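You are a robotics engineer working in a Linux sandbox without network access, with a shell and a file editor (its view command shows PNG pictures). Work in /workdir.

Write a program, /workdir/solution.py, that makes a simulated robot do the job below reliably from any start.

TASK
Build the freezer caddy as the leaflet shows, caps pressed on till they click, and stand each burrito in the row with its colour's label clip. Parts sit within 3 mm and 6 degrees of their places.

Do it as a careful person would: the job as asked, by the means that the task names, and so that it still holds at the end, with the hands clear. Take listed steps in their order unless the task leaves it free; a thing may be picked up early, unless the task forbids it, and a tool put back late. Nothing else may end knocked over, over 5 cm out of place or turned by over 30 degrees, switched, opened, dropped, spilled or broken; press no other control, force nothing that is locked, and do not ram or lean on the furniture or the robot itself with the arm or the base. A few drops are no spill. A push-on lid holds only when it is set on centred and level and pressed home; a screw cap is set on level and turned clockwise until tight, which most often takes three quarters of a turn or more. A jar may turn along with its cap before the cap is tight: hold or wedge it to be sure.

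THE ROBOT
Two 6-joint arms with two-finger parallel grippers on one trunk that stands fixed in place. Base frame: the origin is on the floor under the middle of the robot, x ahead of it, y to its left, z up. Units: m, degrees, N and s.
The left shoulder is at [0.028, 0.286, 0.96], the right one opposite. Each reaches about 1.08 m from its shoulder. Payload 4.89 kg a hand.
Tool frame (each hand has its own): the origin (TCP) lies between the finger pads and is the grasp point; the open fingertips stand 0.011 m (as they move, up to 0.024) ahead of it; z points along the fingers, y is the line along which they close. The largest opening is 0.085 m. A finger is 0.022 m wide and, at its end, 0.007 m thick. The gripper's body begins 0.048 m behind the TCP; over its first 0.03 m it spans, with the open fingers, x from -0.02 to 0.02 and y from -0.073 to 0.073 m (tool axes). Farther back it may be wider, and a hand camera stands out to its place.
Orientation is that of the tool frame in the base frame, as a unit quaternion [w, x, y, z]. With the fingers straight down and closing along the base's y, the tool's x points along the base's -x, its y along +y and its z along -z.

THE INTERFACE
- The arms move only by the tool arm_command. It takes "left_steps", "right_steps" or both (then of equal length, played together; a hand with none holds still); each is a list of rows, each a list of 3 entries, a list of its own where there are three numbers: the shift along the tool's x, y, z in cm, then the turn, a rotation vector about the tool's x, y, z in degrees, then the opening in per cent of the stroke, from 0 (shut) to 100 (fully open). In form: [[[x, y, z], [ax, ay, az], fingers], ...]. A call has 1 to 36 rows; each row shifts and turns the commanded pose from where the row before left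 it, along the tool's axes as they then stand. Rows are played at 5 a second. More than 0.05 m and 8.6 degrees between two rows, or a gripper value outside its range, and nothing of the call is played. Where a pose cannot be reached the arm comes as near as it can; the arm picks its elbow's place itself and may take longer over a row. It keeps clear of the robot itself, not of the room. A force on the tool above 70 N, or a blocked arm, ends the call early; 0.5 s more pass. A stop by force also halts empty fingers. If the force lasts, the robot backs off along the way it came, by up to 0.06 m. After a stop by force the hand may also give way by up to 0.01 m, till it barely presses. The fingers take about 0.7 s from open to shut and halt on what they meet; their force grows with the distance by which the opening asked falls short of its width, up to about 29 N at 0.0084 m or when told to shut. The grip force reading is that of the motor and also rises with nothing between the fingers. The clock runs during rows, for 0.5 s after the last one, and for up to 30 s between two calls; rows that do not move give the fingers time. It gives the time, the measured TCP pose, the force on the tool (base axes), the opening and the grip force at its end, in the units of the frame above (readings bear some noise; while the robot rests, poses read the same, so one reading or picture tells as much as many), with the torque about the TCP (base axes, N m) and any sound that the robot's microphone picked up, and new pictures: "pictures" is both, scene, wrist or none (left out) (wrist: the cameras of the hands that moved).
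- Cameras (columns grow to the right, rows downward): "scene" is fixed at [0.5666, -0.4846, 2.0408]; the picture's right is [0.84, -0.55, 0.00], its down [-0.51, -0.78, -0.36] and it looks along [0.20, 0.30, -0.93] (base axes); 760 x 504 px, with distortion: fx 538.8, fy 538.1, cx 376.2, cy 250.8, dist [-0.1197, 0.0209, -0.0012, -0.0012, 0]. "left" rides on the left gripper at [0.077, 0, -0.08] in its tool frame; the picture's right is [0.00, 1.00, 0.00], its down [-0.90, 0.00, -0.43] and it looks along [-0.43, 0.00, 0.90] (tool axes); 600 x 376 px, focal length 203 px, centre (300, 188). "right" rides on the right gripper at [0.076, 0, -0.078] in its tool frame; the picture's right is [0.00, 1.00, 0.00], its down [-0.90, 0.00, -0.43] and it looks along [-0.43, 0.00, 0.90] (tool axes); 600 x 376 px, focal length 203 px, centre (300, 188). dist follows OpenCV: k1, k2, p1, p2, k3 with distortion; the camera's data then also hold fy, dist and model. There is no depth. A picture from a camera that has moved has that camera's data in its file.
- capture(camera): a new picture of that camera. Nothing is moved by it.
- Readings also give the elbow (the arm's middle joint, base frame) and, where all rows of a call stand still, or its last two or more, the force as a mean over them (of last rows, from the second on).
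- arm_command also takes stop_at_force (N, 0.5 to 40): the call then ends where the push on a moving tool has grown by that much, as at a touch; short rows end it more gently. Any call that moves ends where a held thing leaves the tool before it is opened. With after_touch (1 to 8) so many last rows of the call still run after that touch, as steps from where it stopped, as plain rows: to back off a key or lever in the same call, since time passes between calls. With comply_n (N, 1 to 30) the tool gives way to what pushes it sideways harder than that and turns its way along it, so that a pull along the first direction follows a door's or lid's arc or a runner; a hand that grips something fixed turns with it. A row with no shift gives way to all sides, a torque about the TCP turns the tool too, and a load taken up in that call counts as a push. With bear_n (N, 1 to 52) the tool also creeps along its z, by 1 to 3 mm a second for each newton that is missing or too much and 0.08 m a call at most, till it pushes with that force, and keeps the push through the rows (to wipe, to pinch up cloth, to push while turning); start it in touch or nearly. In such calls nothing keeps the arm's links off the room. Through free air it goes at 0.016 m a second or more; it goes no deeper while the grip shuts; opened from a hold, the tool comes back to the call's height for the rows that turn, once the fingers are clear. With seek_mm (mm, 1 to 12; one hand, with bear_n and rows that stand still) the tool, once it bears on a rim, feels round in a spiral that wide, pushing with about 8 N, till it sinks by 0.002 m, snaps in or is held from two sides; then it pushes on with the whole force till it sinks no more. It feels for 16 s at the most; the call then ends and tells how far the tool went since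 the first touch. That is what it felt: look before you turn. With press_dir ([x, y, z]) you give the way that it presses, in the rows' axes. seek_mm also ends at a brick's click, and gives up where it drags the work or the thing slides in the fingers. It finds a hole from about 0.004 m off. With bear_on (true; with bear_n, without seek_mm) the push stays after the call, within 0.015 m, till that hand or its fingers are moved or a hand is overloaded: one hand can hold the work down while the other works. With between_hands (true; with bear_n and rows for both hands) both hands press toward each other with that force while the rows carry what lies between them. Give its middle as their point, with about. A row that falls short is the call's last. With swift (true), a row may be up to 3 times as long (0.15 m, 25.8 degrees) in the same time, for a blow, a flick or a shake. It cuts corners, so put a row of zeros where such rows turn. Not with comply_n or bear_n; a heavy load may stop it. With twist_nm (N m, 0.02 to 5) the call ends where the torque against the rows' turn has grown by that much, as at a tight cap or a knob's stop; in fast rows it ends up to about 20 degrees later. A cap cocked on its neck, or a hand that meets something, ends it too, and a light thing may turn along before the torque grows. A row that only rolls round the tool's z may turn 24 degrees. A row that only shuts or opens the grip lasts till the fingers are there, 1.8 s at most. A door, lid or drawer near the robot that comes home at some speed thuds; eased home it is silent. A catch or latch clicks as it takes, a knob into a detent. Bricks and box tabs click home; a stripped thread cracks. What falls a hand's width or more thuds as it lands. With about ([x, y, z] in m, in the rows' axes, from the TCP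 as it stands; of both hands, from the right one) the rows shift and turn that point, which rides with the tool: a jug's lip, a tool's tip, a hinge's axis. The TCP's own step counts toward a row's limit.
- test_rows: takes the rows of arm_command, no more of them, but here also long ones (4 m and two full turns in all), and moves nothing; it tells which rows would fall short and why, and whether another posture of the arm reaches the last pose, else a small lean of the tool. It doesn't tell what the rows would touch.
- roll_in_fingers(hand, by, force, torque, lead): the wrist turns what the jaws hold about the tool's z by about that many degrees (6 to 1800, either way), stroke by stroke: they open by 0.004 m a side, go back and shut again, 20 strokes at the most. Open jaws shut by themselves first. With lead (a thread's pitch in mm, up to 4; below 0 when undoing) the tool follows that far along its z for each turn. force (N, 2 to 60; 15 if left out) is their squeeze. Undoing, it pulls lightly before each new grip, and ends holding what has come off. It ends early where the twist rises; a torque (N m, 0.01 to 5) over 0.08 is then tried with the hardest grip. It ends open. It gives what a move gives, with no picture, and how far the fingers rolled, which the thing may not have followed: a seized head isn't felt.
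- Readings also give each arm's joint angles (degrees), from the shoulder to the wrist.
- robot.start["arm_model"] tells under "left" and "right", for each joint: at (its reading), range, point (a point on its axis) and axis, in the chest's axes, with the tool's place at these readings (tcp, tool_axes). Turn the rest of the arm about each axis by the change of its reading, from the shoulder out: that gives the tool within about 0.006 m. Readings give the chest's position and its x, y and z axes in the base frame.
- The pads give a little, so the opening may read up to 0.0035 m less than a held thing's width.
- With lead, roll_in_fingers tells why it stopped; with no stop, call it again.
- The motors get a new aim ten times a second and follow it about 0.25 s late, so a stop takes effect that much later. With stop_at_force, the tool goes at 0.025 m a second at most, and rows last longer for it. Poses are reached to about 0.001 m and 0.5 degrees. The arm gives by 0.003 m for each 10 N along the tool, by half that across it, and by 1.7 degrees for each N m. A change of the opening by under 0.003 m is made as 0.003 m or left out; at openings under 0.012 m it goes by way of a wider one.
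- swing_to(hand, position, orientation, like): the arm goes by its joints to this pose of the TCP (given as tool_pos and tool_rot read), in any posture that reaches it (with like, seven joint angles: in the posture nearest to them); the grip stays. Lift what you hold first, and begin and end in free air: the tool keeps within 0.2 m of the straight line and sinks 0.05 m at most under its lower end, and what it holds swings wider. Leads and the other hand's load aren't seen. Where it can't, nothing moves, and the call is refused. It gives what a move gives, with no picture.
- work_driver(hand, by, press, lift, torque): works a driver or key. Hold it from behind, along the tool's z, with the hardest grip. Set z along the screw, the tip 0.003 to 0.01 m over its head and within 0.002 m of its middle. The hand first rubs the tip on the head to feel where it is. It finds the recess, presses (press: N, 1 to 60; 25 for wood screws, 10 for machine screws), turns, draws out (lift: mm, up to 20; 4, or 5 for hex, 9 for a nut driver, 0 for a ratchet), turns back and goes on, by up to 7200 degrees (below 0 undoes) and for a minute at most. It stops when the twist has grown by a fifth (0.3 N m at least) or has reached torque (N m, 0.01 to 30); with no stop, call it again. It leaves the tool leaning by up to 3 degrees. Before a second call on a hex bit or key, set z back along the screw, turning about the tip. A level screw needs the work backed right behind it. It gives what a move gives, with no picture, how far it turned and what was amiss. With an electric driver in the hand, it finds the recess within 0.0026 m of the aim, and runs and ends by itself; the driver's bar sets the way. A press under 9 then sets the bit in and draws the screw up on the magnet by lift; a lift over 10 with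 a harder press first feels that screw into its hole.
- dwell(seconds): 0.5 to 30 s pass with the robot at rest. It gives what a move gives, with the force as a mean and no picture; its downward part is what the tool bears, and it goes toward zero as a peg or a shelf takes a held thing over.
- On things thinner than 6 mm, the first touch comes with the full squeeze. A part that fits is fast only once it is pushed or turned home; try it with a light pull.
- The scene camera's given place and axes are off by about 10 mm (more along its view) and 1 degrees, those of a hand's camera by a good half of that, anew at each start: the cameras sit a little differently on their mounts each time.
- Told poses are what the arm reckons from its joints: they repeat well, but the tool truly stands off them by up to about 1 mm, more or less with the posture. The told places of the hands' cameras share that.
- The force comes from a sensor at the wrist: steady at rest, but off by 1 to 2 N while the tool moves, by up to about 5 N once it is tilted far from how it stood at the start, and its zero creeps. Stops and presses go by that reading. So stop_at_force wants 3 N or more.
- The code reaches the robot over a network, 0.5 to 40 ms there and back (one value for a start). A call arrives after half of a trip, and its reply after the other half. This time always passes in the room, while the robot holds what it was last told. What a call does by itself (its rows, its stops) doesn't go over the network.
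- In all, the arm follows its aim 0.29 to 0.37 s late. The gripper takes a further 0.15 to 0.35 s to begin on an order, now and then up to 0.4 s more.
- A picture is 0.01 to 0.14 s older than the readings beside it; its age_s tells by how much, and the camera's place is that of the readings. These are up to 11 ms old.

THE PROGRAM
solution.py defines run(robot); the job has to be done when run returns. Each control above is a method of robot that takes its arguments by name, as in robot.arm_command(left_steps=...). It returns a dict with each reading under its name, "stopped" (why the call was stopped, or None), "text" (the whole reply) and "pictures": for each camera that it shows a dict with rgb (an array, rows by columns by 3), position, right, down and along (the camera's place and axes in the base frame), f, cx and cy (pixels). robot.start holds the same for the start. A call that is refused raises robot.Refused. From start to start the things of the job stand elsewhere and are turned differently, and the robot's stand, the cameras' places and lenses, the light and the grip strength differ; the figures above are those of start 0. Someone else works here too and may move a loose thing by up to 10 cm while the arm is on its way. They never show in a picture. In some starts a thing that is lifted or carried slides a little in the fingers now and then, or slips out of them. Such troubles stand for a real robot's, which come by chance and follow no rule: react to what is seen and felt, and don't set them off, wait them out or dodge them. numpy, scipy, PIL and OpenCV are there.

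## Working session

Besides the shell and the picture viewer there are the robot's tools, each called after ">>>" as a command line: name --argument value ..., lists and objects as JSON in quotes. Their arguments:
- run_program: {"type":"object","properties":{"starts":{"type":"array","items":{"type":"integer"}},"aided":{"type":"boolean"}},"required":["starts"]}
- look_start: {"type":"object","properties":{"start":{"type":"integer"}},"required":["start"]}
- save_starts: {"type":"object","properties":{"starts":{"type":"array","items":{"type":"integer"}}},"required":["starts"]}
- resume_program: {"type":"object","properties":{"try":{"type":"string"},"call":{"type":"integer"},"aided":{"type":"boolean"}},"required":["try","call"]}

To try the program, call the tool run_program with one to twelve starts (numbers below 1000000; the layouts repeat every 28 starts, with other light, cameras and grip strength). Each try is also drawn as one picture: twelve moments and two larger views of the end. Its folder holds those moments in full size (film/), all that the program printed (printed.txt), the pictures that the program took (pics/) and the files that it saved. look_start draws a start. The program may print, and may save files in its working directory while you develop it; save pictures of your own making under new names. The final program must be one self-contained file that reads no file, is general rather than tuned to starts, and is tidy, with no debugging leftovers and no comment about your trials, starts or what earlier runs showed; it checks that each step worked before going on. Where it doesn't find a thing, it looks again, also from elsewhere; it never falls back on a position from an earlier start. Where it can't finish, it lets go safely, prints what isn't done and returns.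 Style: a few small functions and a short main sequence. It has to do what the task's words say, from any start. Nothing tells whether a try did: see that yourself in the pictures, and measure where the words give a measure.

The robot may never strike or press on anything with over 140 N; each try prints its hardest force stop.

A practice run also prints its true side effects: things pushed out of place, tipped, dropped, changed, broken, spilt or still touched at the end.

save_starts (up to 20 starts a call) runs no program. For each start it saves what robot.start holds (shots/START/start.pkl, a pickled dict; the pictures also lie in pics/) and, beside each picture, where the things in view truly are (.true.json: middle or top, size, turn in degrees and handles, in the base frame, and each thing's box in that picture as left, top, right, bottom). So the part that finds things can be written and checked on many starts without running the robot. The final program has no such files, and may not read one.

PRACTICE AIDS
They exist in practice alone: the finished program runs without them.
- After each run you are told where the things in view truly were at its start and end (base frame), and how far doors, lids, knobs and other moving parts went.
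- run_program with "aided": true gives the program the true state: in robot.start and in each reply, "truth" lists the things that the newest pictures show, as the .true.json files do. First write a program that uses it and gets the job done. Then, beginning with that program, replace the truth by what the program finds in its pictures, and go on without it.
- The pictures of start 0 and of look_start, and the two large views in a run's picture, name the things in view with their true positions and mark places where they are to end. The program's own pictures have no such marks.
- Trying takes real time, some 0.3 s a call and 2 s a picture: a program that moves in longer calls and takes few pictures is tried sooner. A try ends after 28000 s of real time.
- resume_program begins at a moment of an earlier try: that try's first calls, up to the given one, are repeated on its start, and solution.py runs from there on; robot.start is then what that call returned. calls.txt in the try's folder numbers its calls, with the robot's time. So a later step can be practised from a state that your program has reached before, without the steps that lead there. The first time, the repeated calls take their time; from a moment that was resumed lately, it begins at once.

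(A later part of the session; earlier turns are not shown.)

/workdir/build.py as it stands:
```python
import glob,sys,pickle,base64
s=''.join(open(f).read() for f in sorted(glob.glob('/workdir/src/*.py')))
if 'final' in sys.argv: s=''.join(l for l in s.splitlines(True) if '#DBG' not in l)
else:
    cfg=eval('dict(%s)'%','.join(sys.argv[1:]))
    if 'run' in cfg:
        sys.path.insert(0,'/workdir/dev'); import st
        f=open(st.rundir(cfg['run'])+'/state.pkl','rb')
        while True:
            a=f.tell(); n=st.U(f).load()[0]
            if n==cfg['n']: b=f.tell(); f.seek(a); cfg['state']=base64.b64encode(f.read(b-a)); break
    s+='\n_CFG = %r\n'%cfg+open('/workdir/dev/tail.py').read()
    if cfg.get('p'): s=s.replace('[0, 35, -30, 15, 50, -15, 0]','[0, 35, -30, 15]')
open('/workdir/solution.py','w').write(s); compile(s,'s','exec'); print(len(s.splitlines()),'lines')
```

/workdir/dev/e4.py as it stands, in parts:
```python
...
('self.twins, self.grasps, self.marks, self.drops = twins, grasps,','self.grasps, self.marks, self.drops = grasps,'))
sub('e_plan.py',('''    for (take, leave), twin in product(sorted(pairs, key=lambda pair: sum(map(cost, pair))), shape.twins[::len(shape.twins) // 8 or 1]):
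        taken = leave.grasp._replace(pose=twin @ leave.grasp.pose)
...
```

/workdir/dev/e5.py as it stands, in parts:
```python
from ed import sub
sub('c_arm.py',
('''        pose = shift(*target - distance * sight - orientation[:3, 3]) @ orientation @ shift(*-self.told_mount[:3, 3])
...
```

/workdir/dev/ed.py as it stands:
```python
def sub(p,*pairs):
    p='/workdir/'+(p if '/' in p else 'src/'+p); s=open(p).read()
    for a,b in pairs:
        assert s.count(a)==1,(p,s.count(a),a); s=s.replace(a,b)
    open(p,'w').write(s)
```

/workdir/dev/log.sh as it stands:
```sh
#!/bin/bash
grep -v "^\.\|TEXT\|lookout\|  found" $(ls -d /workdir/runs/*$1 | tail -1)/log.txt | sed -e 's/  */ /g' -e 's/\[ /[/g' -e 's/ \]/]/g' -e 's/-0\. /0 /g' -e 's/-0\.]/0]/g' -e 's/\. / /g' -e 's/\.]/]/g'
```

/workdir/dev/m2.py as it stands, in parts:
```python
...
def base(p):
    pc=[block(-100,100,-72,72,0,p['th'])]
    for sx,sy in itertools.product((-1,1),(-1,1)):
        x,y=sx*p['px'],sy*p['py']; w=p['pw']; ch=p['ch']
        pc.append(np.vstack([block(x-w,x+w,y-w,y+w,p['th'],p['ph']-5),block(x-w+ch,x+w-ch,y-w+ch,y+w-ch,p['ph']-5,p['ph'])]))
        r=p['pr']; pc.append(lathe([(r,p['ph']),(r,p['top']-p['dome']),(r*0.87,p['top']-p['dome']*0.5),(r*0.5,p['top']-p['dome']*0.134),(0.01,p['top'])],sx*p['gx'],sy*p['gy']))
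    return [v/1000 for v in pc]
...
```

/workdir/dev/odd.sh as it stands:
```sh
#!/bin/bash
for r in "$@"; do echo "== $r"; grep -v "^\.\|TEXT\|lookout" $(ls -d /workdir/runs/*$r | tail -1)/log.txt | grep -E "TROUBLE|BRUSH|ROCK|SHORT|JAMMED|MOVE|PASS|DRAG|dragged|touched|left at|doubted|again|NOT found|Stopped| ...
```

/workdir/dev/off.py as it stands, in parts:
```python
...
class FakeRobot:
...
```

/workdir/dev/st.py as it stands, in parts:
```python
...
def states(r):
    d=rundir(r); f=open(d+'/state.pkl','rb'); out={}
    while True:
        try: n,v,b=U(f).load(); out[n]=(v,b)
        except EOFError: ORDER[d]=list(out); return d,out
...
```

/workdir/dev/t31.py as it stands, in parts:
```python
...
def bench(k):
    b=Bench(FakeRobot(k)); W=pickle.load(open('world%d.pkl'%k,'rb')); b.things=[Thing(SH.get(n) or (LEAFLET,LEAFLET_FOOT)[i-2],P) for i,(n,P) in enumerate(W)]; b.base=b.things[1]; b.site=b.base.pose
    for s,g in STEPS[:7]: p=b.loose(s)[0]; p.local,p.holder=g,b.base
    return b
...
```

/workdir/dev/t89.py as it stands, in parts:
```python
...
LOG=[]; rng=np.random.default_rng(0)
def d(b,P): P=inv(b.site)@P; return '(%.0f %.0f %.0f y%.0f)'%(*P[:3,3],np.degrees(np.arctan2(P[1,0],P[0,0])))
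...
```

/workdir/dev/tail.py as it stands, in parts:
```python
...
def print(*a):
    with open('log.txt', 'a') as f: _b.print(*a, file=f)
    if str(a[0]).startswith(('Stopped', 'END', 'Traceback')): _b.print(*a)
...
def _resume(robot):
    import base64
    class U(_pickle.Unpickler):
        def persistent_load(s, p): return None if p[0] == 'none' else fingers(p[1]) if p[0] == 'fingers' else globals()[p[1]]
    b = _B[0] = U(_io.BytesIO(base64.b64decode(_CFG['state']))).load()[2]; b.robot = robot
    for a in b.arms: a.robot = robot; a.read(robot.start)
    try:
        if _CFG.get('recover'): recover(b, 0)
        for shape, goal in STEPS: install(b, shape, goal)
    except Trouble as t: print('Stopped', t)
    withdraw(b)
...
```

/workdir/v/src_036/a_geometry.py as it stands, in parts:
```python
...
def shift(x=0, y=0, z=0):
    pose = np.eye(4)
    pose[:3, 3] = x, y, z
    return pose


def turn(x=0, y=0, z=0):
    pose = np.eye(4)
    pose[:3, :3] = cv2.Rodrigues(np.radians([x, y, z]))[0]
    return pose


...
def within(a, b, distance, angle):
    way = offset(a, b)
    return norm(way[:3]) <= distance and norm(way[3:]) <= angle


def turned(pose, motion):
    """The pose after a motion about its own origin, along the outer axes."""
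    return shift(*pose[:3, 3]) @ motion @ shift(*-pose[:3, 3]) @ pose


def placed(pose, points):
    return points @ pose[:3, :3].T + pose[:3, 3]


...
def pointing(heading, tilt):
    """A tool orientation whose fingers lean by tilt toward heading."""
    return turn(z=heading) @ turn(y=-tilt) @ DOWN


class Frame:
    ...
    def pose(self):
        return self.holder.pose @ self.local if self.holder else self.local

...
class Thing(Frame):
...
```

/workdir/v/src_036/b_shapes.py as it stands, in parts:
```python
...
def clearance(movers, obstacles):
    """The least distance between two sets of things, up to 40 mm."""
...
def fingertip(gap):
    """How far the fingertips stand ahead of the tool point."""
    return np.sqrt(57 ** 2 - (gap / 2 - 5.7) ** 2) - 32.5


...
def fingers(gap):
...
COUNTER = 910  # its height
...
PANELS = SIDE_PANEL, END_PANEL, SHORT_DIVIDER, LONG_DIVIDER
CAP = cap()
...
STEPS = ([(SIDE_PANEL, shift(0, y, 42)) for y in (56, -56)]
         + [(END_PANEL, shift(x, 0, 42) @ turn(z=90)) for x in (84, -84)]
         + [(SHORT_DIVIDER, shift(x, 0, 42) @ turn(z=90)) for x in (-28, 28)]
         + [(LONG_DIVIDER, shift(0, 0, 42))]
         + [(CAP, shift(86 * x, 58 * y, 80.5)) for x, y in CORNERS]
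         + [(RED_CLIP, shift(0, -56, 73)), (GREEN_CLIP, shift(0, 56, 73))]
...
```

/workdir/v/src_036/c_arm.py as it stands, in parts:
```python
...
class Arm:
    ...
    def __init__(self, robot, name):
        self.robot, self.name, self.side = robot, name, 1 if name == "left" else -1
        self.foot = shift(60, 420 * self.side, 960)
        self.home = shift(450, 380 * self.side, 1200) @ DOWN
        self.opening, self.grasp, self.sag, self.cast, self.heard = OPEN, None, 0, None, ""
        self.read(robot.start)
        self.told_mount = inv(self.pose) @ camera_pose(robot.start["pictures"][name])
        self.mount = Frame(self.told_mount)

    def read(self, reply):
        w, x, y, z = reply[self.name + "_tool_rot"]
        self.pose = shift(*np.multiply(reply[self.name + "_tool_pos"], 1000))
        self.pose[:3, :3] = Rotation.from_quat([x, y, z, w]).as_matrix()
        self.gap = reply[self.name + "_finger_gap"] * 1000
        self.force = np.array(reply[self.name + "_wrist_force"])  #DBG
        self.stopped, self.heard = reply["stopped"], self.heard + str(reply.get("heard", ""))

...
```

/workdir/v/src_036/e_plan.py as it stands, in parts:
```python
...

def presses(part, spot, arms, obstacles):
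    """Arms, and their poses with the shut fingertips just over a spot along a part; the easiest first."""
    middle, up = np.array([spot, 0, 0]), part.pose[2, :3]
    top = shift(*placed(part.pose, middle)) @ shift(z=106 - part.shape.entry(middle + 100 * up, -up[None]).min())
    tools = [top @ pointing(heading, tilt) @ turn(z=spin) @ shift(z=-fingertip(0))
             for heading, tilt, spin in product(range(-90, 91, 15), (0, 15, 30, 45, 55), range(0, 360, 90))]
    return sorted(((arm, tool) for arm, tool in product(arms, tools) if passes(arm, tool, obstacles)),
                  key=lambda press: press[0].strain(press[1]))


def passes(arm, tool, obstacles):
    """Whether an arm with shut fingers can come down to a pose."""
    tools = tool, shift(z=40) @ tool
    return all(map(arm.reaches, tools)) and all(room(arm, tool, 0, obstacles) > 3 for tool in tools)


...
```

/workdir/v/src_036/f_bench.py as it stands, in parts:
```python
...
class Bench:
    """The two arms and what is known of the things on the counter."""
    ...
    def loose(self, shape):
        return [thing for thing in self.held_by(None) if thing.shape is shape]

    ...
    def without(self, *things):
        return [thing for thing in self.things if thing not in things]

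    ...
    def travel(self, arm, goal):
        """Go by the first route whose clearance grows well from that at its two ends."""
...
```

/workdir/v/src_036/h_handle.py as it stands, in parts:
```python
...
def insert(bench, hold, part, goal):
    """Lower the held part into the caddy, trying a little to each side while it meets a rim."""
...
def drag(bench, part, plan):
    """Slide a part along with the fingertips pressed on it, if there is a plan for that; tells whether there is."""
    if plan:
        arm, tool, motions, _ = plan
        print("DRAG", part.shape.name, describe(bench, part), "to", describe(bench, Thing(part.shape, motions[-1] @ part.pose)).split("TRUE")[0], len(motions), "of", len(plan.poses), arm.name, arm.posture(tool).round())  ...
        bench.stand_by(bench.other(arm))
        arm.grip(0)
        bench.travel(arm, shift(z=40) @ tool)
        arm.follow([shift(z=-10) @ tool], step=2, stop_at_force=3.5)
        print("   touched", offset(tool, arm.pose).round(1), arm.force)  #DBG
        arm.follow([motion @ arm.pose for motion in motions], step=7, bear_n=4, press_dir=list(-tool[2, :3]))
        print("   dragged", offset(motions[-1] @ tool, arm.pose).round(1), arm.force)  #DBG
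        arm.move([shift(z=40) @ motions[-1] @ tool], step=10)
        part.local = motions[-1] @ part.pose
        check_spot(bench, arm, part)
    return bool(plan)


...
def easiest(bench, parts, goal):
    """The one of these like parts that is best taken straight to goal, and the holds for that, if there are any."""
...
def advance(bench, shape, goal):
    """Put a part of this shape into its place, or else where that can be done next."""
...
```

```bash
cd /workdir && cat dev/t102.py dev/t103.py | cut -c1-260; grep -n "DBG" src/h_handle.py | cut -c1-230; sed -n 322,336p runs/037_start134/calls.txt | cut -c1-200; ls runs/037_start134/film | head -30
```

```text
from rec import *
run,a,e,name=sys.argv[1],int(sys.argv[2]),int(sys.argv[3]),sys.argv[4]; pos=eval(sys.argv[5]); K=int(sys.argv[6])
S=states(run); ns=[n for n in S[1] if a<n<=e]
b,*V=get(S,*ns); ims=[]; P=b.site@shift(*pos)
for v in V:
    px=v.project(P,np.zeros(3))
    if (px>10).all() and (px<v.size-10).all():
        im=around(wire(v,[],K=K),v,P,K,380,330); pad=np.zeros((330,380,3),'u1'); pad[:im.shape[0],:im.shape[1]]=im; cv2.putText(pad,'%d %s'%(v.n,v.arm.name),(5,20),0,.6,(0,255,255)); ims.append(pad)
ims=ims[:12]; ims+=[ims[0]*0]*(-len(ims)%4); cv2.imwrite("/workdir/v/%s.png"%name,np.vstack([np.hstack(ims[i:i+4]) for i in range(0,len(ims),4)]))
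from rec import *
def show(b,P): Q=inv(b.site)@P; return '%s z-axis %s x-axis %s'%(Q[:3,3].round(),Q[:3,2].round(2),Q[:3,0].round(2))
def load(run,a,e,shape):
    S=states(run); ns=[n for n in S[1] if a<n<=e]; b,*V=get(S,*ns); return b,V
if __name__=='__main__':
  run,a,e,shape=sys.argv[1],int(sys.argv[2]),int(sys.argv[3]),globals()[sys.argv[4]]
  b,V=load(run,a,e,shape); print([show(b,t.pose) for t in b.things if t.shape is shape],[show(b,t.pose) for t in b.things if t.shape is RACK])
  for P in candidates(b,V,shape):
    t=Thing(shape,P); m=refit(V,t,b.things); print('cand',show(b,P),'->',round(m,2),show(b,t.pose))
  corner=b.site@GRID_CORNER
  promise = gaussian_filter(occupancy(V, shape.colour, b.things, corner, 55).T, min(shape.radius / 12, 4))
  peaks = np.argwhere((promise == maximum_filter(promise, 13)) & (promise > promise.max() / 10))
  for c in sorted(peaks,key=lambda c:-promise[tuple(c)])[:10]: print('peak',placed(GRID_CORNER,c*CELL),promise[tuple(c)].round(3))
  for P in tumbles(V,shape,b.things,b.site):
    t=Thing(shape,P); m=refit(V,t,b.things,(12, 8, 6, 4, 3, 2)); print('tumble',show(b,P),'->',round(m,2),show(b,t.pose))
14:    print("   before grasp", round(match, 2), offset(before, part.pose).round(1))  #DBG
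45:        print("   gripped", round(arm.gap, 1), offset(hold.tool, arm.pose).round(1), arm.force)  #DBG
73:            print("   lookout", distance, tilt, side)  #DBG
84:    before = [frame.local for frame in frames]  #DBG
88:        print("   (reconsidered)", pushed, round(match[base], 2), round(match[part], 2))  #DBG
90:    print("   inspect @%d" % views[0].n, round(match[bench.base], 2), round(match[part], 2), *[offset(b, f.local).round(1) for b, f in zip(before, frames)][:2], truth_error(bench, part))  #DBG
155:            print("   ROCK at", offset(tool, arm.pose).round(1))  #DBG
158:        print("   lowered" if home else "   JAMMED", (x, y), bool(arm.stopped), arm.heard, offset(tool, arm.pose).round(1), arm.force, round(arm.gap, 1))  #DBG
191:    before = part.pose  #DBG
193:    print("   left at", round(match, 2), offset(before, part.pose).round(1), truth_error(bench, part))  #DBG
207:        print("   rack", offset(before, rack.pose).round(1))  #DBG
237:        print("MOVE", shape.name, describe(bench, part), "to", describe(bench, Thing(shape, plan[1].pose)), *map(describe_hold, plan))  #DBG
254:        print("PASS", part.shape.name, describe(bench, part), *map(describe_hold, plan), (inv(bench.site) @ plan[1].pose)[:3, 3])  #DBG
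270:        print("DRAG", part.shape.name, describe(bench, part), "to", describe(bench, Thing(part.shape, motions[-1] @ part.pose)).split("TRUE")[0], len(motions), "of", len(plan.poses), arm.name, arm.posture(tool).round())  #DBG
275:        print("   touched", offset(tool, arm.pose).round(1), arm.force)  #DBG
277:        print("   dragged", offset(motions[-1] @ tool, arm.pose).round(1), arm.force)  #DBG
313:        print("BRUSH", lying[0].brush + 2)  #DBG
343:        print(shape.name, describe(bench, part), *map(describe_hold, holds))  #DBG
383:            print("TROUBLE", error, "@%d" % _R.n)  #DBG
322 927.6 s arm_command
323 930.8 s arm_command
324 932.2 s arm_command
325 934.9 s arm_command
326 934.9 s capture
327 938.8 s arm_command
328 946.8 s arm_command
329 950.8 s arm_command
330 955.5 s arm_command
331 957.4 s arm_command
332 959.2 s arm_command
333 959.2 s capture
334 967.1 s arm_command
335 969.5 s arm_command
336 977.4 s arm_command
00_0s.png
01_47s.png
02_114s.png
03_201s.png
04_294s.png
05_466s.png
06_656s.png
07_1082s.png
08_1298s.png
09_1560s.png
10_1934s.png
11_2268s.png
```

```bash
cd /workdir && ls runs/*/state.pkl | sed 's/runs\///; s/\/state.pkl//' | xargs; cat dev/rec.py | cut -c1-200 | head -30; grep -h "is not where it was" -A3 runs/0{2,3}*/log.txt | grep -E "TROUBLE|found again" | cut -c1-120 | head -60
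```

```text
013_start5 014_start0 014_start11 014_start14 014_start22 014_start23 014_start5 015_start1 015_start15 015_start17 015_start2 015_start22 015_start23 015_start3 015_start4 015_start6 015_start7 015_start8 015_start9 016_start15 016_start17 016_start2 016_start22 016_start23 016_start4 017_start0 017_start11 017_start18 017_start19 017_start5 017_start7 018_start0 018_start11 018_start18 018_start19 018_start5 018_start7 019_start0 019_start11 019_start18 019_start19 019_start5 019_start7 020_start0 020_start18 020_start19 020_start2 020_start22 020_start27 021_start38 021_start41 021_start44 021_start48 021_start49 021_start55 022_start29 022_start34 022_start36 022_start40 022_start52 022_start53 023_start31 023_start32 023_start33 023_start35 023_start37 023_start39 023_start42 023_start43 023_start45 023_start51 023_start54 024_start59 024_start60 024_start67 024_start71 026_start100 026_start103 027_start14 027_start19 027_start22 027_start26 027_start3 027_start9 028_start112 028_start113 028_start114 028_start115 028_start116 028_start120 029_start116 030_start113 031_start113 033_start1 033_start12 033_start16 033_start20 033_start25 033_start6 034_start121 034_start122 034_start123 034_start124 034_start125 035_start1 035_start12 035_start16 035_start25 036_start30 036_start37 036_start46 036_start51 037_start134 037_start135 037_start136 037_start137 037_start138
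from ev import *
import off
class R: n=0;t=0;truth=[]
off._R=R
exec(open('/workdir/dev/tail.py').read().split('def describe(')[1].join(['def describe(','']).split('class _P(')[0],off.__dict__)
def rounds(r):
    """(bench, views) of each survey after trouble"""
    S=states(r); ns=list(S[1]); txt=open(S[0]+'/printed.txt').read().split('\n')
    for i,l in enumerate(txt):
        if l.startswith('TROUBLE'):
            a=int(l.split('@')[-1]); f=[x for x in txt[i+1:] if '@' in x][:1]
            if not f: continue
            e=int(f[0].split('@')[1].split()[0]); vs=[n for n in ns if a<n<=e]
            if len(vs)>6:
                b,*V=get(S,*vs); R.truth=b.truth=[o for n in vs for o in S[1][n][1].truth]; R.n=e
                yield a,b,V
if __name__=='__main__':
  for a,b,V in rounds(sys.argv[1]):
    t0=time.time(); print('--',a,len(V)); relocate(b,V); update(b,V,True); print(round(time.time()-t0),'s')
TROUBLE the red burrito is not where it was @511
  found again red burrito [0.84 0.75 0.75 0.75]  @543 t1574 (-376 10 21 up+y yaw 176) TRUE[-0.3  0.4  0. ] tilt 90
TROUBLE the cap is not where it was @237
  found again cap [0.99 0.81 0.81 0.78]  @271 t735 (-119 -97 8 up+z yaw -72) 
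TROUBLE the cap is not where it was @203
  found again cap [0.93 0.8  0.58 0.57]  @236 t646 (-28 -128 8 up+z yaw 84) 
TROUBLE the red burrito is not where it was @376
  found again red burrito [0.74 0.68 0.67 0.67]  @409 t1086 (-443 -70 21 up+y yaw -177) TRUE[-0.9 -0.4  0. ] tilt 90
TROUBLE the red burrito is not where it was @473
  found again red burrito [0.79 0.74 0.73 0.72]  @506 t1492 (-325 206 21 up+y yaw -135) TRUE[-1.1  1.1  0. ] tilt 90
TROUBLE the cap is not where it was @237
  found again cap [1.   0.88 0.73 0.73]  @271 t779 (-93 -144 8 up+z yaw -72) 
TROUBLE the green burrito is not where it was @423
TROUBLE the cap is not where it was @250
  found again cap [0.97 0.85 0.64 0.63]  @282 t769 (-58 -140 8 up+z yaw -54) 
TROUBLE the green clip is not where it was @410
TROUBLE the green clip is not where it was @450
TROUBLE the cap is not where it was @222
  found again cap [0.99 0.79 0.78 0.67]  @255 t684 (135 -76 8 up+z yaw -70) 
TROUBLE the cap is not where it was @238
  found again cap [0.95 0.63 0.57 0.55]  @272 t733 (-40 -129 8 up+z yaw -73) 
TROUBLE the side panel is not where it was @124
TROUBLE the green burrito is not where it was @411
  found again green burrito [0.88 0.82 0.82 0.82]  @445 t1194 (434 -19 21 up+y yaw 1) 
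TROUBLE the cap is not where it was @245
  found again cap [0.94 0.69 0.66 0.62]  @279 t749 (-88 -160 8 up+z yaw -75) 
TROUBLE the end panel is not where it was @366
  NOT found again rack [0.41 0.4  0.39 0.34]  @397 t1406 (226 -21 0 up+z yaw 1) 
TROUBLE the end panel is not where it was @403
  found again rack [0.61 0.61 0.61 0.42]  @435 t1544 (227 -19 0 up+z yaw 0) 
TROUBLE the cap is not where it was @539
  found again cap [0.99 0.88 0.8  0.79]  @571 t1853 (-62 -137 8 up+z yaw -72) 
TROUBLE the caddy is not where it was @929
TROUBLE the cap is not where it was @258
  found again cap [0.93 0.87 0.81 0.8 ]  @293 t774 (106 116 8 up+z yaw 31) 
TROUBLE the red clip is not where it was @338
  found again red clip [0.83 0.74 0.72 0.71]  @370 t1068 (36 -143 5 up+y yaw 166) 
TROUBLE the red burrito is not where it was @395
  found again red burrito [0.77 0.73 0.71 0.71]  @428 t1079 (-389 178 21 up+y yaw -163) 
```

```bash
cd /workdir/v && cat > ../dev/t107.py <<'EOF'
# a loose target is moved by up to 10 cm: which means does the planner then need?
from t89 import *
import t89, copy
def start_state(run):
    S=states(run)
    for n,(v,b0) in S[1].items():
        if len(b0.things)>=25: break
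    b=Bench(FakeRobot(0)); b.site=b0.site; b.things=b0.things; b.base=b0.base; return b
def snap(b): return [(t,t.local.copy(),t.holder) for t in b.things]
def restore(b,s):
    for t,l,h in s: t.local,t.holder,t.brush=l.copy(),h,0
def step(b,shape,goal,n=10):
    LOG.clear(); b.stand_by=lambda *a:None; b.travel=lambda a,g:setattr(a,'pose',g)
    def ins(b,h,p,g): p.local,p.holder=g,b.base; LOG.append('direct'); raise Done
    off.insert=ins
    try:
        for i in range(n): off.advance(b,shape,goal); LOG.append('b%d'%max([p.brush for p in b.loose(shape)]+[0]))
    except Done: return True
    except Trouble as t: LOG.append(str(t))
    return False
def moved(b,p,rng):
    for _ in range(200):
        a,r=rng.uniform(0,2*np.pi),rng.uniform(40,100); P=turned(p.pose,shift(r*np.cos(a),r*np.sin(a))@turn(z=rng.uniform(-20,20)))
        if (inv(b.site)@P)[1,3]>-165 and clearance([Thing(p.shape,P)],b.without(p)[1:])>8: return P
if __name__=='__main__':
  kinds,K=sys.argv[1].split(','),int(sys.argv[2]); out=[]
  for run in sys.argv[3:]:
    try: b=start_state(run)
    except Exception as e: print(run,'skip',e); continue
    rng=np.random.default_rng(int(run.split('start')[1]))
    for i,(shape,goal) in enumerate(STEPS):
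        if shape in PANELS:
            p=b.loose(shape)[0]; p.local,p.holder=goal,b.base; continue
        s=snap(b); p=easiest(b,b.loose(shape),b.base.pose@goal)[0] or b.loose(shape)[0]
        if shape.name.split()[-1] in kinds and p.pose[2,3]<COUNTER+22 and not (shape is CAP and i<10):
          for k in range(K):
            P=moved(b,p,rng)
            if P is None: continue
            p.local=P; t0=time.time(); s0=snap(b); ok=step(b,shape,goal)
            print(run,i,shape.name,d(b,P),'OK' if ok else 'FAIL','%.0fs'%(time.time()-t0),*LOG,flush=True)
            restore(b,s)
        if not step(b,shape,goal): print(run,i,'UNMOVED FAIL',*LOG); break
EOF
export OMP_NUM_THREADS=1; R=$(ls -d ../runs/02[123]_* ../runs/03[47]_* | sed 's/.*runs\///'); A=$(echo $R | tr ' ' '\n' | awk 'NR%2==0' | xargs); B=$(echo $R | tr ' ' '\n' | awk 'NR%2==1' | xargs); timeout 560 python ../dev/t107.py cap 8 $A > mc_a.txt 2>&1 & timeout 560 python ../dev/t107.py cap 8 $B > mc_b.txt 2>&1; wait; cat mc_a.txt mc_b.txt | wc -l; cat mc_a.txt mc_b.txt | grep -v "s direct$" | cut -c1-200
```

```text
112
021_start55 10 cap (79 111 8 y53) OK 5s drag cap l1/1(59 131 8 y55) b0 drag cap l1/1(41 131 8 y56) b0 direct
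021_start55 10 cap (89 101 8 y43) OK 2s drag cap r1/1(107 84 8 y41) b0 direct
021_start55 10 cap (68 130 8 y54) OK 2s drag cap l1/1(49 127 8 y54) b0 direct
021_start38 10 cap (303 125 8 y-48) OK 8s move green burrito(480 120 21 y-139) b0 direct
021_start38 10 cap (321 223 8 y-41) OK 5s move green burrito(520 80 21 y-20) b0 drag cap r1/1(321 203 8 y-39) b0 direct
021_start38 10 cap (290 226 8 y-45) OK 1s drag cap r1/1(291 206 8 y-44) b0 direct
021_start49 10 cap (56 95 8 y60) FAIL 7s b2 b4 the cap is out of reach
021_start49 10 cap (91 94 8 y62) OK 4s drag cap r2/2(130 97 8 y60) b0 direct
022_start29 10 cap (102 112 8 y29) OK 2s drag cap r1/1(123 89 8 y29) b0 direct
022_start29 10 cap (68 134 8 y53) OK 6s drag cap r3/3(127 89 8 y49) b0 direct
022_start29 10 cap (92 133 8 y30) OK 4s drag cap r1/1(112 131 8 y29) b0 drag cap r1/1(131 113 8 y28) b0 direct
022_start29 10 cap (59 138 8 y63) OK 11s drag cap r4/4(142 120 8 y64) b0 direct
```

```bash
cd /workdir && python - <<'EOF'
import sys
sys.path.insert(0,'/workdir/dev')
from ed import sub
sub('e_plan.py',('''def presses(part, spot, arms, obstacles):
''','''def on_tiptoe(orientation):
    """The tool pose with the shut fingertips at the origin's height and their lowest edge right under it."""
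    tool = orientation @ shift(z=-fingertip(0))
    corners = placed(tool, np.vstack(fingers(0).exact))
    return shift(*-corners[corners[:, 2] < corners[:, 2].min() + 0.5, :2].mean(0)) @ tool


def presses(part, spot, arms, obstacles):
'''),('''    tools = [top @ pointing(heading, tilt) @ turn(z=spin) @ shift(z=-fingertip(0))
''','''    tools = [top @ on_tiptoe(pointing(heading, tilt) @ turn(z=spin))
'''))
EOF
python build.py "run='037_start134'" n=326 last=10
```

```text
1765 lines
```

>>> resume_program --try "037_start134" --call 326

```text
start 134: the program ran to its end; ended at 1009 s after 31 calls; force stops 0; side effects: none; picture: runs/038_start134/film.png
truly, at the start (base frame, m): caddy base middle [0.81, 0.045, 0.951], turned -72.0 degrees; side panel middle [0.723, 0.253, 0.948], turned -72.0 degrees; end panel middle [0.627, 0.223, 0.948], turned -72.0 degrees; short divider middle [0.813, -0.191, 0.948], turned -72.0 degrees; side panel middle [0.77, 0.268, 0.948], turned -72.0 degrees; end panel middle [0.675, 0.238, 0.948], turned -72.0 degrees; short divider middle [0.86, -0.175, 0.948], turned -72.0 degrees; long divider middle [0.908, -0.16, 0.948], turned -72.0 degrees; label clip middle [0.932, -0.087, 0.915], turned -59.0 degrees; frozen burrito middle [0.573, 0.384, 0.931], turned 14.0 degrees; frozen burrito middle [0.646, 0.407, 0.931], turned 19.0 degrees; frozen burrito middle [0.808, 0.474, 0.931], turned 14.0 degrees; label clip middle [0.75, -0.234, 0.935], turned 99.0 degrees; frozen burrito middle [0.815, -0.368, 0.931], turned 13.0 degrees; frozen burrito middle [0.887, -0.345, 0.931], turned -161.0 degrees; frozen burrito middle [1.093, -0.285, 0.931], turned -143.0 degrees
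truly, at the end (base frame, m): caddy base middle [0.81, 0.045, 0.951], turned -72.0 degrees; side panel middle [0.864, 0.063, 0.952], turned -72.0 degrees; end panel middle [0.836, -0.034, 0.952], turned -162.0 degrees; short divider middle [0.802, 0.072, 0.952], turned 18.0 degrees; side panel middle [0.757, 0.029, 0.952], turned -72.0 degrees; end panel middle [0.785, 0.125, 0.952], turned 17.0 degrees; short divider middle [0.819, 0.019, 0.952], turned 18.0 degrees; long divider middle [0.811, 0.045, 0.952], turned -72.0 degrees; label clip middle [0.72, -0.066, 0.915], turned -133.0 degrees; frozen burrito middle [0.573, 0.384, 0.931], turned 14.0 degrees; frozen burrito middle [0.646, 0.407, 0.931], turned 19.0 degrees; frozen burrito middle [0.808, 0.474, 0.931], turned 14.0 degrees; label clip middle [0.75, -0.234, 0.935], turned 99.0 degrees; frozen burrito middle [0.815, -0.368, 0.931], turned 13.0 degrees; frozen burrito middle [0.887, -0.345, 0.931], turned -161.0 degrees; frozen burrito middle [1.093, -0.285, 0.931], turned -143.0 degrees
END calls 357 time 1008.9 cpu 6 MB 157 longest 2
```

```bash
cd /workdir && dev/log.sh 038_start134; ls runs/038_start134/pics
```

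```text
DRAG cap @326 t934 (106 116 8 up+z yaw 40) to @326 t934 (126 96 8 up+z yaw 40) 1 of 1 right [10 64 28 -20 22 -44]
 touched [1.2 -0.9 1.3 0.2 -0.1 0] [2 0.8 0.4]
 dragged [0.7 -1.2 1.4 -0.3 -0.2 -0.2] [3 1.6 4.7]
 left at 1.0 [0 0.8 0 0 0 -2.4] 
cap @333 t957 (126 97 8 up+z yaw 38) [R c19 t30 r0 e34 s58 o38 g(-12 21)] [R c10 t30 r0 e82 s1 o38 g(-12 21)]
 before grasp 1.0 [-0.3 0.9 0 0 0 -1]
 before grasp 1.0 [-0.8 4 0 0 0 1.9]
 gripped 23.2 [-0.5 1.1 -0.2 -0.1 0.1 0] [1.3 1.4 0.2]
 inspect @346 0.72 0.84 [-0.9 0.2 -0.5 0 0 0] [-0.9 0 0.2 0 0 0] 
 lowered (0.0, 0.0) True snap [0.2 -0.4 -0.1 -0.2 -0.7 0.1] [0.2 2 0.5] 23.2
 inspect @354 0.79 0.87 [-0.1 0.2 0.3 0 0 -0.1] [-0.3 -0.3 0.5 -0.2 -0.1 0] 
END calls 357 time 1008.9 cpu 6 MB 157 longest 2
372_right.json
372_right.png
380_right.json
380_right.png
383_right.json
383_right.png
385_right.json
385_right.png
393_right.json
393_right.png
394_left.json
394_left.png
401_right.json
401_right.png
402_left.json
402_left.png
```

```bash
cd /workdir && python - <<'EOF'
import sys
sys.path.insert(0,'/workdir/dev')
from ed import sub
sub('e_plan.py',('''    """Arms, and their poses with the shut fingertips just over a spot along a part; the easiest first."""
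''','''    """Arms, and untried poses with their shut fingertips just over a spot along a part; the easiest first."""
'''),('''    return sorted(((arm, tool) for arm, tool in product(arms, tools) if passes(arm, tool, obstacles)),
''','''    return sorted(((arm, tool) for arm, tool in product(arms, tools)
                   if passes(arm, tool, obstacles) and not any(within(tool, old, 15, 20) for old in arm.pressed)),
'''))
sub('c_arm.py',('''        self.read(robot.start)
''','''        self.pressed = []  # the poses from which it has begun to drag things
        self.read(robot.start)
'''))
sub('h_handle.py',('''        bench.travel(arm, shift(z=40) @ tool)
''','''        arm.pressed.append(tool)
        bench.travel(arm, shift(z=40) @ tool)
'''))
sub('dev/tail.py',("    for a in b.arms: a.robot = robot; a.read(robot.start)","    for a in b.arms: a.robot = robot; a.pressed = []; a.read(robot.start)"))
EOF
python build.py; cd v; export OMP_NUM_THREADS=1; R=$(ls -d ../runs/02[123]_* ../runs/03[47]_* | sed 's/.*runs\///'); A=$(echo $R | tr ' ' '\n' | awk 'NR%2==0' | xargs); B=$(echo $R | tr ' ' '\n' | awk 'NR%2==1' | xargs); cat mc_a.txt mc_b.txt | cut -d' ' -f1 | uniq -c | xargs; timeout 570 python ../dev/t107.py clip,burrito 2 $A > mc_a.txt 2>&1 & timeout 570 python ../dev/t107.py clip,burrito 2 $B > mc_b.txt 2>&1; wait; cat mc_a.txt mc_b.txt | wc -l; cat mc_a.txt mc_b.txt | grep -E "drag|FAIL|skip|Error|b[24]" | cut -c1-220
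```

```text
1768 lines
8 021_start41 8 021_start48 8 021_start55 8 022_start34 8 022_start40 8 022_start53 8 023_start32 8 021_start38 8 021_start44 8 021_start49 8 022_start29 8 022_start36 8 022_start52 8 023_start31
106
021_start38 12 green clip (112 147 17 y-17) OK 2s drag green clip r1/1(92 127 17 y-15) b0 move green clip(40 -120 17 y-150) b0 direct
021_start44 11 red clip (190 128 17 y-41) OK 6s drag red clip r1/1(191 108 17 y-40) b0 move red clip(200 120 17 y30) b0 move red clip(-40 -120 17 y-0) b0 direct
```

>>> run_program --starts '[139,145,146,147,154]'

```text
start 139: the program ran to its end; ended at 1566 s after 561 calls; force stops 0; side effects: none; picture: runs/039_start139/film.png
truly, at the start (base frame, m): caddy base middle [0.81, 0.045, 0.951], turned -72.0 degrees; side panel middle [0.723, 0.253, 0.948], turned -72.0 degrees; end panel middle [0.627, 0.223, 0.948], turned -72.0 degrees; short divider middle [0.813, -0.191, 0.948], turned -72.0 degrees; side panel middle [0.77, 0.268, 0.948], turned -72.0 degrees; end panel middle [0.675, 0.238, 0.948], turned -72.0 degrees; short divider middle [0.86, -0.175, 0.948], turned -72.0 degrees; long divider middle [0.908, -0.16, 0.948], turned -72.0 degrees; label clip middle [0.682, -0.1, 0.927], turned -140.0 degrees; frozen burrito middle [0.573, 0.384, 0.931], turned 14.0 degrees; frozen burrito middle [0.646, 0.407, 0.931], turned 19.0 degrees; frozen burrito middle [0.795, 0.439, 0.931], turned 48.0 degrees; label clip middle [0.974, -0.103, 0.927], turned 157.0 degrees; frozen burrito middle [0.817, -0.377, 0.931], turned 7.0 degrees; frozen burrito middle [0.887, -0.345, 0.931], turned -161.0 degrees; frozen burrito middle [1.094, -0.287, 0.931], turned 176.0 degrees
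truly, at the end (base frame, m): caddy base middle [0.81, 0.045, 0.951], turned -72.0 degrees; side panel middle [0.864, 0.062, 0.952], turned -72.0 degrees; end panel middle [0.835, -0.035, 0.952], turned -162.0 degrees; short divider middle [0.802, 0.071, 0.952], turned 18.0 degrees; side panel middle [0.756, 0.028, 0.952], turned -72.0 degrees; end panel middle [0.785, 0.125, 0.952], turned 17.0 degrees; short divider middle [0.819, 0.018, 0.952], turned 18.0 degrees; long divider middle [0.81, 0.045, 0.952], turned -72.0 degrees; label clip middle [0.756, 0.027, 0.983], turned -72.0 degrees; frozen burrito middle [0.783, 0.033, 0.977], turned -27.0 degrees; frozen burrito middle [0.8, -0.017, 0.977], turned 17.0 degrees; frozen burrito middle [0.767, 0.087, 0.977], turned -27.0 degrees; label clip middle [0.864, 0.062, 0.983], turned -72.0 degrees; frozen burrito middle [0.821, 0.108, 0.977], turned 18.0 degrees; frozen burrito middle [0.838, 0.053, 0.977], turned 48.0 degrees; frozen burrito middle [0.855, 0.001, 0.977], turned 63.0 degrees
END calls 561 time 1565.5 cpu 225 MB 524 longest 29

start 145: the program ran to its end; ended at 1705 s after 581 calls; force stops 0; side effects: none; picture: runs/039_start145/film.png
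truly, at the start (base frame, m): caddy base middle [0.81, -0.026, 0.951], turned -72.0 degrees; side panel middle [0.723, 0.182, 0.948], turned -72.0 degrees; end panel middle [0.627, 0.152, 0.948], turned -72.0 degrees; short divider middle [0.813, -0.261, 0.948], turned -72.0 degrees; side panel middle [0.77, 0.198, 0.948], turned -72.0 degrees; end panel middle [0.675, 0.167, 0.948], turned -72.0 degrees; short divider middle [0.86, -0.246, 0.948], turned -72.0 degrees; long divider middle [0.908, -0.231, 0.948], turned -72.0 degrees; label clip middle [0.721, -0.305, 0.927], turned 128.0 degrees; frozen burrito middle [0.573, 0.313, 0.931], turned 14.0 degrees; frozen burrito middle [0.646, 0.336, 0.931], turned 19.0 degrees; frozen burrito middle [0.829, 0.293, 0.931], turned 58.0 degrees; label clip middle [0.883, -0.516, 0.927], turned 168.0 degrees; frozen burrito middle [0.815, -0.439, 0.931], turned 13.0 degrees; frozen burrito middle [0.887, -0.416, 0.931], turned -161.0 degrees; frozen burrito middle [0.973, -0.374, 0.931], turned 165.0 degrees
truly, at the end (base frame, m): caddy base middle [0.81, -0.026, 0.951], turned -73.0 degrees; side panel middle [0.864, -0.009, 0.952], turned -73.0 degrees; end panel middle [0.836, -0.106, 0.952], turned -163.0 degrees; short divider middle [0.803, 0.002, 0.952], turned 18.0 degrees; side panel middle [0.757, -0.043, 0.952], turned -73.0 degrees; end panel middle [0.785, 0.054, 0.952], turned 17.0 degrees; short divider middle [0.819, -0.052, 0.952], turned 18.0 degrees; long divider middle [0.811, -0.026, 0.952], turned 107.0 degrees; label clip middle [0.757, -0.042, 0.983], turned -73.0 degrees; frozen burrito middle [0.797, -0.089, 0.977], turned 18.0 degrees; frozen burrito middle [0.787, -0.036, 0.977],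 turned -26.0 degrees; frozen burrito middle [0.767, 0.017, 0.977], turned -73.0 degrees; label clip middle [0.864, -0.009, 0.983], turned 107.0 degrees; frozen burrito middle [0.821, 0.038, 0.977], turned 33.0 degrees; frozen burrito middle [0.837, -0.017, 0.977], turned 49.0 degrees; frozen burrito middle [0.854, -0.07, 0.977], turned -29.0 degrees
END calls 581 time 1704.7 cpu 246 MB 672 longest 26

start 146: the program ran to its end; ended at 1669 s after 588 calls; force stops 0; side effects: none; picture: runs/039_start146/film.png
truly, at the start (base frame, m): caddy base middle [0.81, -0.026, 0.951], turned -72.0 degrees; side panel middle [0.723, 0.182, 0.948], turned -72.0 degrees; end panel middle [0.627, 0.152, 0.948], turned -72.0 degrees; short divider middle [0.813, -0.261, 0.948], turned -72.0 degrees; side panel middle [0.77, 0.198, 0.948], turned -72.0 degrees; end panel middle [0.675, 0.167, 0.948], turned -72.0 degrees; short divider middle [0.86, -0.246, 0.948], turned -72.0 degrees; long divider middle [0.908, -0.231, 0.948], turned -72.0 degrees; label clip middle [0.718, -0.134, 0.927], turned -55.0 degrees; frozen burrito middle [0.592, 0.294, 0.931], turned 29.0 degrees; frozen burrito middle [0.646, 0.336, 0.931], turned 19.0 degrees; frozen burrito middle [0.9, 0.369, 0.931], turned 10.0 degrees; label clip middle [0.922, -0.506, 0.927], turned 19.0 degrees; frozen burrito middle [0.815, -0.439, 0.931], turned 13.0 degrees; frozen burrito middle [0.887, -0.416, 0.931], turned -161.0 degrees; frozen burrito middle [1.069, -0.386, 0.931], turned -169.0 degrees
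truly, at the end (base frame, m): caddy base middle [0.808, -0.027, 0.951], turned -73.0 degrees; side panel middle [0.862, -0.01, 0.952], turned -73.0 degrees; end panel middle [0.832, -0.107, 0.952], turned -163.0 degrees; short divider middle [0.8, 0.001, 0.952], turned 17.0 degrees; side panel middle [0.754, -0.044, 0.952], turned -73.0 degrees; end panel middle [0.784, 0.054, 0.952], turned 17.0 degrees; short divider middle [0.816, -0.053, 0.952], turned 17.0 degrees; long divider middle [0.808, -0.026, 0.952], turned 107.0 degrees; label clip middle [0.754, -0.043, 0.983], turned -74.0 degrees; frozen burrito middle [0.784, -0.036, 0.977], turned -28.0 degrees; frozen burrito middle [0.798, -0.088, 0.977], turned 19.0 degrees; frozen burrito middle [0.766, 0.019, 0.977], turned -29.0 degrees; label clip middle [0.862, -0.01, 0.983], turned -73.0 degrees; frozen burrito middle [0.819, 0.037, 0.977], turned 17.0 degrees; frozen burrito middle [0.835, -0.017, 0.977], turned 47.0 degrees; frozen burrito middle [0.849, -0.073, 0.977], turned 76.0 degrees
END calls 588 time 1668.8 cpu 241 MB 592 longest 34

start 147: the program ran to its end; ended at 1195 s after 469 calls; force stops 0; side effects: none; picture: runs/039_start147/film.png
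truly, at the start (base frame, m): caddy base middle [0.81, 0.045, 0.951], turned -72.0 degrees; side panel middle [0.723, 0.253, 0.948], turned -72.0 degrees; end panel middle [0.627, 0.223, 0.948], turned -72.0 degrees; short divider middle [0.813, -0.191, 0.948], turned -72.0 degrees; side panel middle [0.77, 0.268, 0.948], turned -72.0 degrees; end panel middle [0.675, 0.238, 0.948], turned -72.0 degrees; short divider middle [0.86, -0.175, 0.948], turned -72.0 degrees; long divider middle [0.908, -0.16, 0.948], turned -72.0 degrees; label clip middle [0.696, -0.136, 0.927], turned -24.0 degrees; frozen burrito middle [0.573, 0.384, 0.931], turned 14.0 degrees; frozen burrito middle [0.646, 0.407, 0.931], turned 19.0 degrees; frozen burrito middle [0.82, 0.449, 0.931], turned 8.0 degrees; label clip middle [0.746, -0.292, 0.927], turned -98.0 degrees; frozen burrito middle [0.815, -0.368, 0.931], turned 13.0 degrees; frozen burrito middle [0.887, -0.345, 0.931], turned -161.0 degrees; frozen burrito middle [1.028, -0.296, 0.931], turned -133.0 degrees
truly, at the end (base frame, m): caddy base middle [0.81, 0.045, 0.951], turned -72.0 degrees; side panel middle [0.863, 0.062, 0.952], turned -72.0 degrees; end panel middle [0.836, -0.035, 0.952], turned -162.0 degrees; short divider middle [0.801, 0.071, 0.952], turned 18.0 degrees; side panel middle [0.756, 0.027, 0.952], turned -72.0 degrees; end panel middle [0.784, 0.125, 0.952], turned 18.0 degrees; short divider middle [0.818, 0.018, 0.952], turned 18.0 degrees; long divider middle [0.81, 0.044, 0.952], turned -72.0 degrees; label clip middle [0.756, 0.028, 0.983], turned -72.0 degrees; frozen burrito middle [0.798, -0.022, 0.977], turned 20.0 degrees; frozen burrito middle [0.785, 0.036, 0.977], turned -12.0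 degrees; frozen burrito middle [0.765, 0.09, 0.977], turned -27.0 degrees; label clip middle [0.863, 0.061, 0.983], turned 108.0 degrees; frozen burrito middle [0.819, 0.104, 0.977], turned 32.0 degrees; frozen burrito middle [0.836, 0.054, 0.977], turned 63.0 degrees; frozen burrito middle [0.854, 0.0, 0.977], turned 64.0 degrees
END calls 469 time 1195.2 cpu 145 MB 513 longest 25

start 154: the program ran to its end; ended at 1268 s after 481 calls; force stops 0; side effects: none; picture: runs/039_start154/film.png
truly, at the start (base frame, m): caddy base middle [0.81, 0.116, 0.951], turned -72.0 degrees; side panel middle [0.723, 0.324, 0.948], turned -72.0 degrees; end panel middle [0.627, 0.293, 0.948], turned -72.0 degrees; short divider middle [0.813, -0.12, 0.948], turned -72.0 degrees; side panel middle [0.77, 0.339, 0.948], turned -72.0 degrees; end panel middle [0.675, 0.308, 0.948], turned -72.0 degrees; short divider middle [0.86, -0.105, 0.948], turned -72.0 degrees; long divider middle [0.908, -0.089, 0.948], turned -72.0 degrees; label clip middle [0.745, -0.149, 0.935], turned -99.0 degrees; frozen burrito middle [0.578, 0.445, 0.931], turned 14.0 degrees; frozen burrito middle [0.773, 0.521, 0.931], turned 45.0 degrees; frozen burrito middle [0.676, 0.492, 0.931], turned 32.0 degrees; label clip middle [0.694, -0.054, 0.927], turned 160.0 degrees; frozen burrito middle [0.83, -0.311, 0.931], turned 21.0 degrees; frozen burrito middle [0.887, -0.275, 0.931], turned -161.0 degrees; frozen burrito middle [1.053, -0.196, 0.931], turned -159.0 degrees
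truly, at the end (base frame, m): caddy base middle [0.809, 0.116, 0.951], turned -72.0 degrees; side panel middle [0.862, 0.134, 0.952], turned -72.0 degrees; end panel middle [0.782, 0.196, 0.952], turned 18.0 degrees; short divider middle [0.8, 0.143, 0.952], turned 19.0 degrees; side panel middle [0.755, 0.099, 0.952], turned -72.0 degrees; end panel middle [0.835, 0.036, 0.952], turned 18.0 degrees; short divider middle [0.817, 0.09, 0.952], turned -162.0 degrees; long divider middle [0.808, 0.117, 0.952], turned -72.0 degrees; label clip middle [0.756, 0.098, 0.983], turned -72.0 degrees; frozen burrito middle [0.8, 0.054, 0.977], turned 18.0 degrees; frozen burrito middle [0.767, 0.159, 0.977], turned -26.0 degrees; frozen burrito middle [0.784, 0.106, 0.977], turned -25.0 degrees; label clip middle [0.863, 0.134, 0.983], turned 108.0 degrees; frozen burrito middle [0.819, 0.18, 0.977], turned 34.0 degrees; frozen burrito middle [0.836, 0.127, 0.977], turned 48.0 degrees; frozen burrito middle [0.852, 0.072, 0.977], turned 64.0 degrees
END calls 481 time 1268.3 cpu 163 MB 522 longest 26
```

```bash
cd /workdir && ls runs/039_start147 && N=40 W=150 dev/odd.sh 039_start139 039_start145 039_start146 039_start147 039_start154 | grep -v "left at"; grep -A12 "^red burrito" runs/039_start147/log.txt | grep -v "^\.\|TEXT" | cut -c1-190 | head -24
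```

```text
calls.txt
film
film.png
log.txt
pics
printed.txt
solution.py
state.pkl
== 039_start139
MOVE green clip @259 (195 116 17 up+z yaw 42) to @259 (360 80 17 up+z yaw -30) [R c94 t35 r0 e40 s49 o54 g(-0 23)] [R c93 t35 r0 e57 s-14 o54 g(-0 23)
MOVE green clip @311 (360 80 17 up+z yaw -31) to @311 (80 -120 17 up+z yaw 60) [R c22 t45 r0 e31 s86 o22 g(-12 21)] [R c19 t45 r0 e98 s-31 o22 g(-12 2
 STOPPED row 6 (left hand): the held thing left the tool call 355
 F red burrito 0.7 @389 (-373 -114 21 up+y yaw -9) 
 F red burrito 0.62 @401 (-374 -115 21 up+y yaw -8) 
 JAMMED (0, 0) True [-27.2 -3.6 -28.3 -0.5 -0.4 0.2] [2.1 2.5 -5.7] 41.5
MOVE green burrito @522 (407 180 21 up+y yaw -17) to @522 (400 120 21 up-x yaw -60) [R c973 t54 r15 e17 s-115 o82 g(-10 41)] [R c38 t53 r-0 e55 s-134 
== 039_start145
 STOPPED row 5 (right hand): the held thing left the tool call 163
 F short divider 0.89 @199 (226 -29 38 up+z yaw 0) 
 F short divider 0.8 @217 (227 -30 38 up+z yaw 0) 
TROUBLE the cap is not where it was @302
 F cap 0.79 @336 (-21 -115 8 up+z yaw -20) 
 F cap 0.77 askew @354 (-21 -115 7 up+z yaw -131) 
MOVE green clip @417 (492 -91 17 up+z yaw 56) to @417 (80 -120 17 up+z yaw 60) [R c0 t0 r0 e46 s-0 o22 g(-0 25)] [R c1 t0 r0 e72 s-25 o22 g(-0 25)] [L
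== 039_start146
 ROCK at [0.6 -0.4 -46.2 0.1 0 -0.1]
 ROCK at [-0.8 -0.2 -28.6 0.1 -0.2 -0.1]
MOVE green clip @311 (490 -42 17 up+z yaw 87) to @311 (120 -120 17 up+z yaw 90) [R c2 t0 r0 e29 s29 o22 g(-0 25)] [R c0 t0 r0 e75 s9 o22 g(-0 25)] [L 
 SHORT [0.7 0.2 -35.5 0.2 -0.2 -0.1] [16 59 32 11 -28 68] [17 60 26 11 -28 67] [-0.5 0.3 0.4]
TROUBLE the left arm did not arrive: row 11 (left hand): the force on the tool changed by as much as was asked; the commanded pose now lies on the row
MOVE green burrito @498 (420 132 21 up+y yaw -3) to @498 (400 80 21 up+x yaw -60) [R c449 t33 r15 e21 s-55 o72 g(14 36)] [R c19 t30 r0 e43 s58 o52 g(1
 STOPPED row 6 (right hand): the held thing left the tool call 508
 F green burrito 0.76 @544 (423 133 21 up+y yaw -153) 
 F green burrito 0.7 @563 (423 133 21 up+y yaw -153) 
== 039_start147
MOVE green clip @301 (300 -164 17 up+z yaw -23) to @301 (120 -120 17 up+z yaw 90) [R c4 t0 r0 e79 s85 o22 g(-0 25)] [R c0 t0 r0 e69 s3 o22 g(-0 25)] [
TROUBLE the right arm would not reach @405
== 039_start154
MOVE red clip @277 (230 -139 25 up+z yaw -25) to @277 (80 -120 17 up+z yaw 60) [R c108 t45 r0 e105 s-19 o54 g(-0 18)] [R c101 t45 r0 e93 s60 o54 g(-0 
MOVE green burrito @447 (364 141 21 up+y yaw -174) to @447 (360 120 21 up+x yaw -60) [R c470 t47 r15 e15 s-56 o72 g(12 22)] [R c31 t45 r0 e45 s41 o52 
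red burrito @337 t820 (-397 -130 21 up+y yaw 176)  [L c26 t53 r-0 e117 s53 o52 g(-6 36)] [L c16 t37 r0 e63 s41 o52 g(-6 36)]
   before grasp 0.75 [ 0.4  0.   0.6 -0.   0.2  0. ]
   before grasp 0.59 [ 0.4  0.  -0.8  0.  -1.2 -0. ]
   gripped 41.6 [ 0.4 -0.2 -0.1 -0.1  0.1  0. ] [-0.9 -2.8  4.2]
   lookout 320 55 60
   (reconsidered) False 0.82 0.55
   inspect @349 0.81 0.64 [-0.2 -0.8 -1.1  0.   0.   0.7] [ 1.5  0.9 -3.5  2.7 -3.8 -0.1] 
   lowered (0, 0) True  [-0.2  0.5  1.4  0.1  0.1  0.2] [1.3 0.  1.5] 41.6
   inspect @358 0.81 0.71 [-0.7  1.1  0.8  0.   0.  -0.7] [-3.  -3.1  0.1  2.2  0.4  0. ] 
red burrito @359 t887 (-398 -54 21 up+y yaw -178)  [L c14 t30 r0 e88 s-65 o52 g(-9 40)] [L c32 t60 r0 e95 s4 o52 g(-9 40)]
   before grasp 0.79 [0.5 0.  0.2 0.  0.3 0. ]
   before grasp 0.79 [ 0.2  0.  -0.   0.  -0.1 -0. ]
   gripped 41.6 [-0.2 -0.3 -0.6 -0.2 -0.1 -0.3] [0.6 1.7 1.7]
   lookout 260 55 45
   inspect @372 0.78 0.75 [ 0.9 -0.   0.3  0.   0.   0.1] [ 1.1  0.1 -0.8  0.1 -0.1 -0. ] 
   lowered (0, 0) False  [-1.7  0.   0.2 -0.  -0.2 -0.1] [ 1.9 -0.4  0.2] 41.6
   inspect @379 0.79 0.67 [-0.3  0.3 -0.3  0.   0.  -0.2] [ 0.5 -0.2 -0.2  1.7  0.6 -0.1] 
red burrito @380 t943 (-387 124 21 up+y yaw -10)  [L c26 t53 r0 e64 s56 o52 g(-6 36)] [L c15 t37 r0 e93 s-12 o52 g(-6 36)]
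   before grasp 0.65 [0.3 0.  0.  0.  0.9 0. ]
   before grasp 0.6 [0.3 0.  0.4 0.  0.4 0. ]
   gripped 41.6 [-0.3 -0.3 -0.1 -0.2  0.   0. ] [-0.9 -2.2  1.7]
   lookout 260 55 45
   (reconsidered) False 0.77 0.66
   inspect @391 0.77 0.72 [ 0.5 -0.7  0.6  0.   0.   0.2] [-1.7  0.1 -0.7  1.6 -1.4  1.1] 
```

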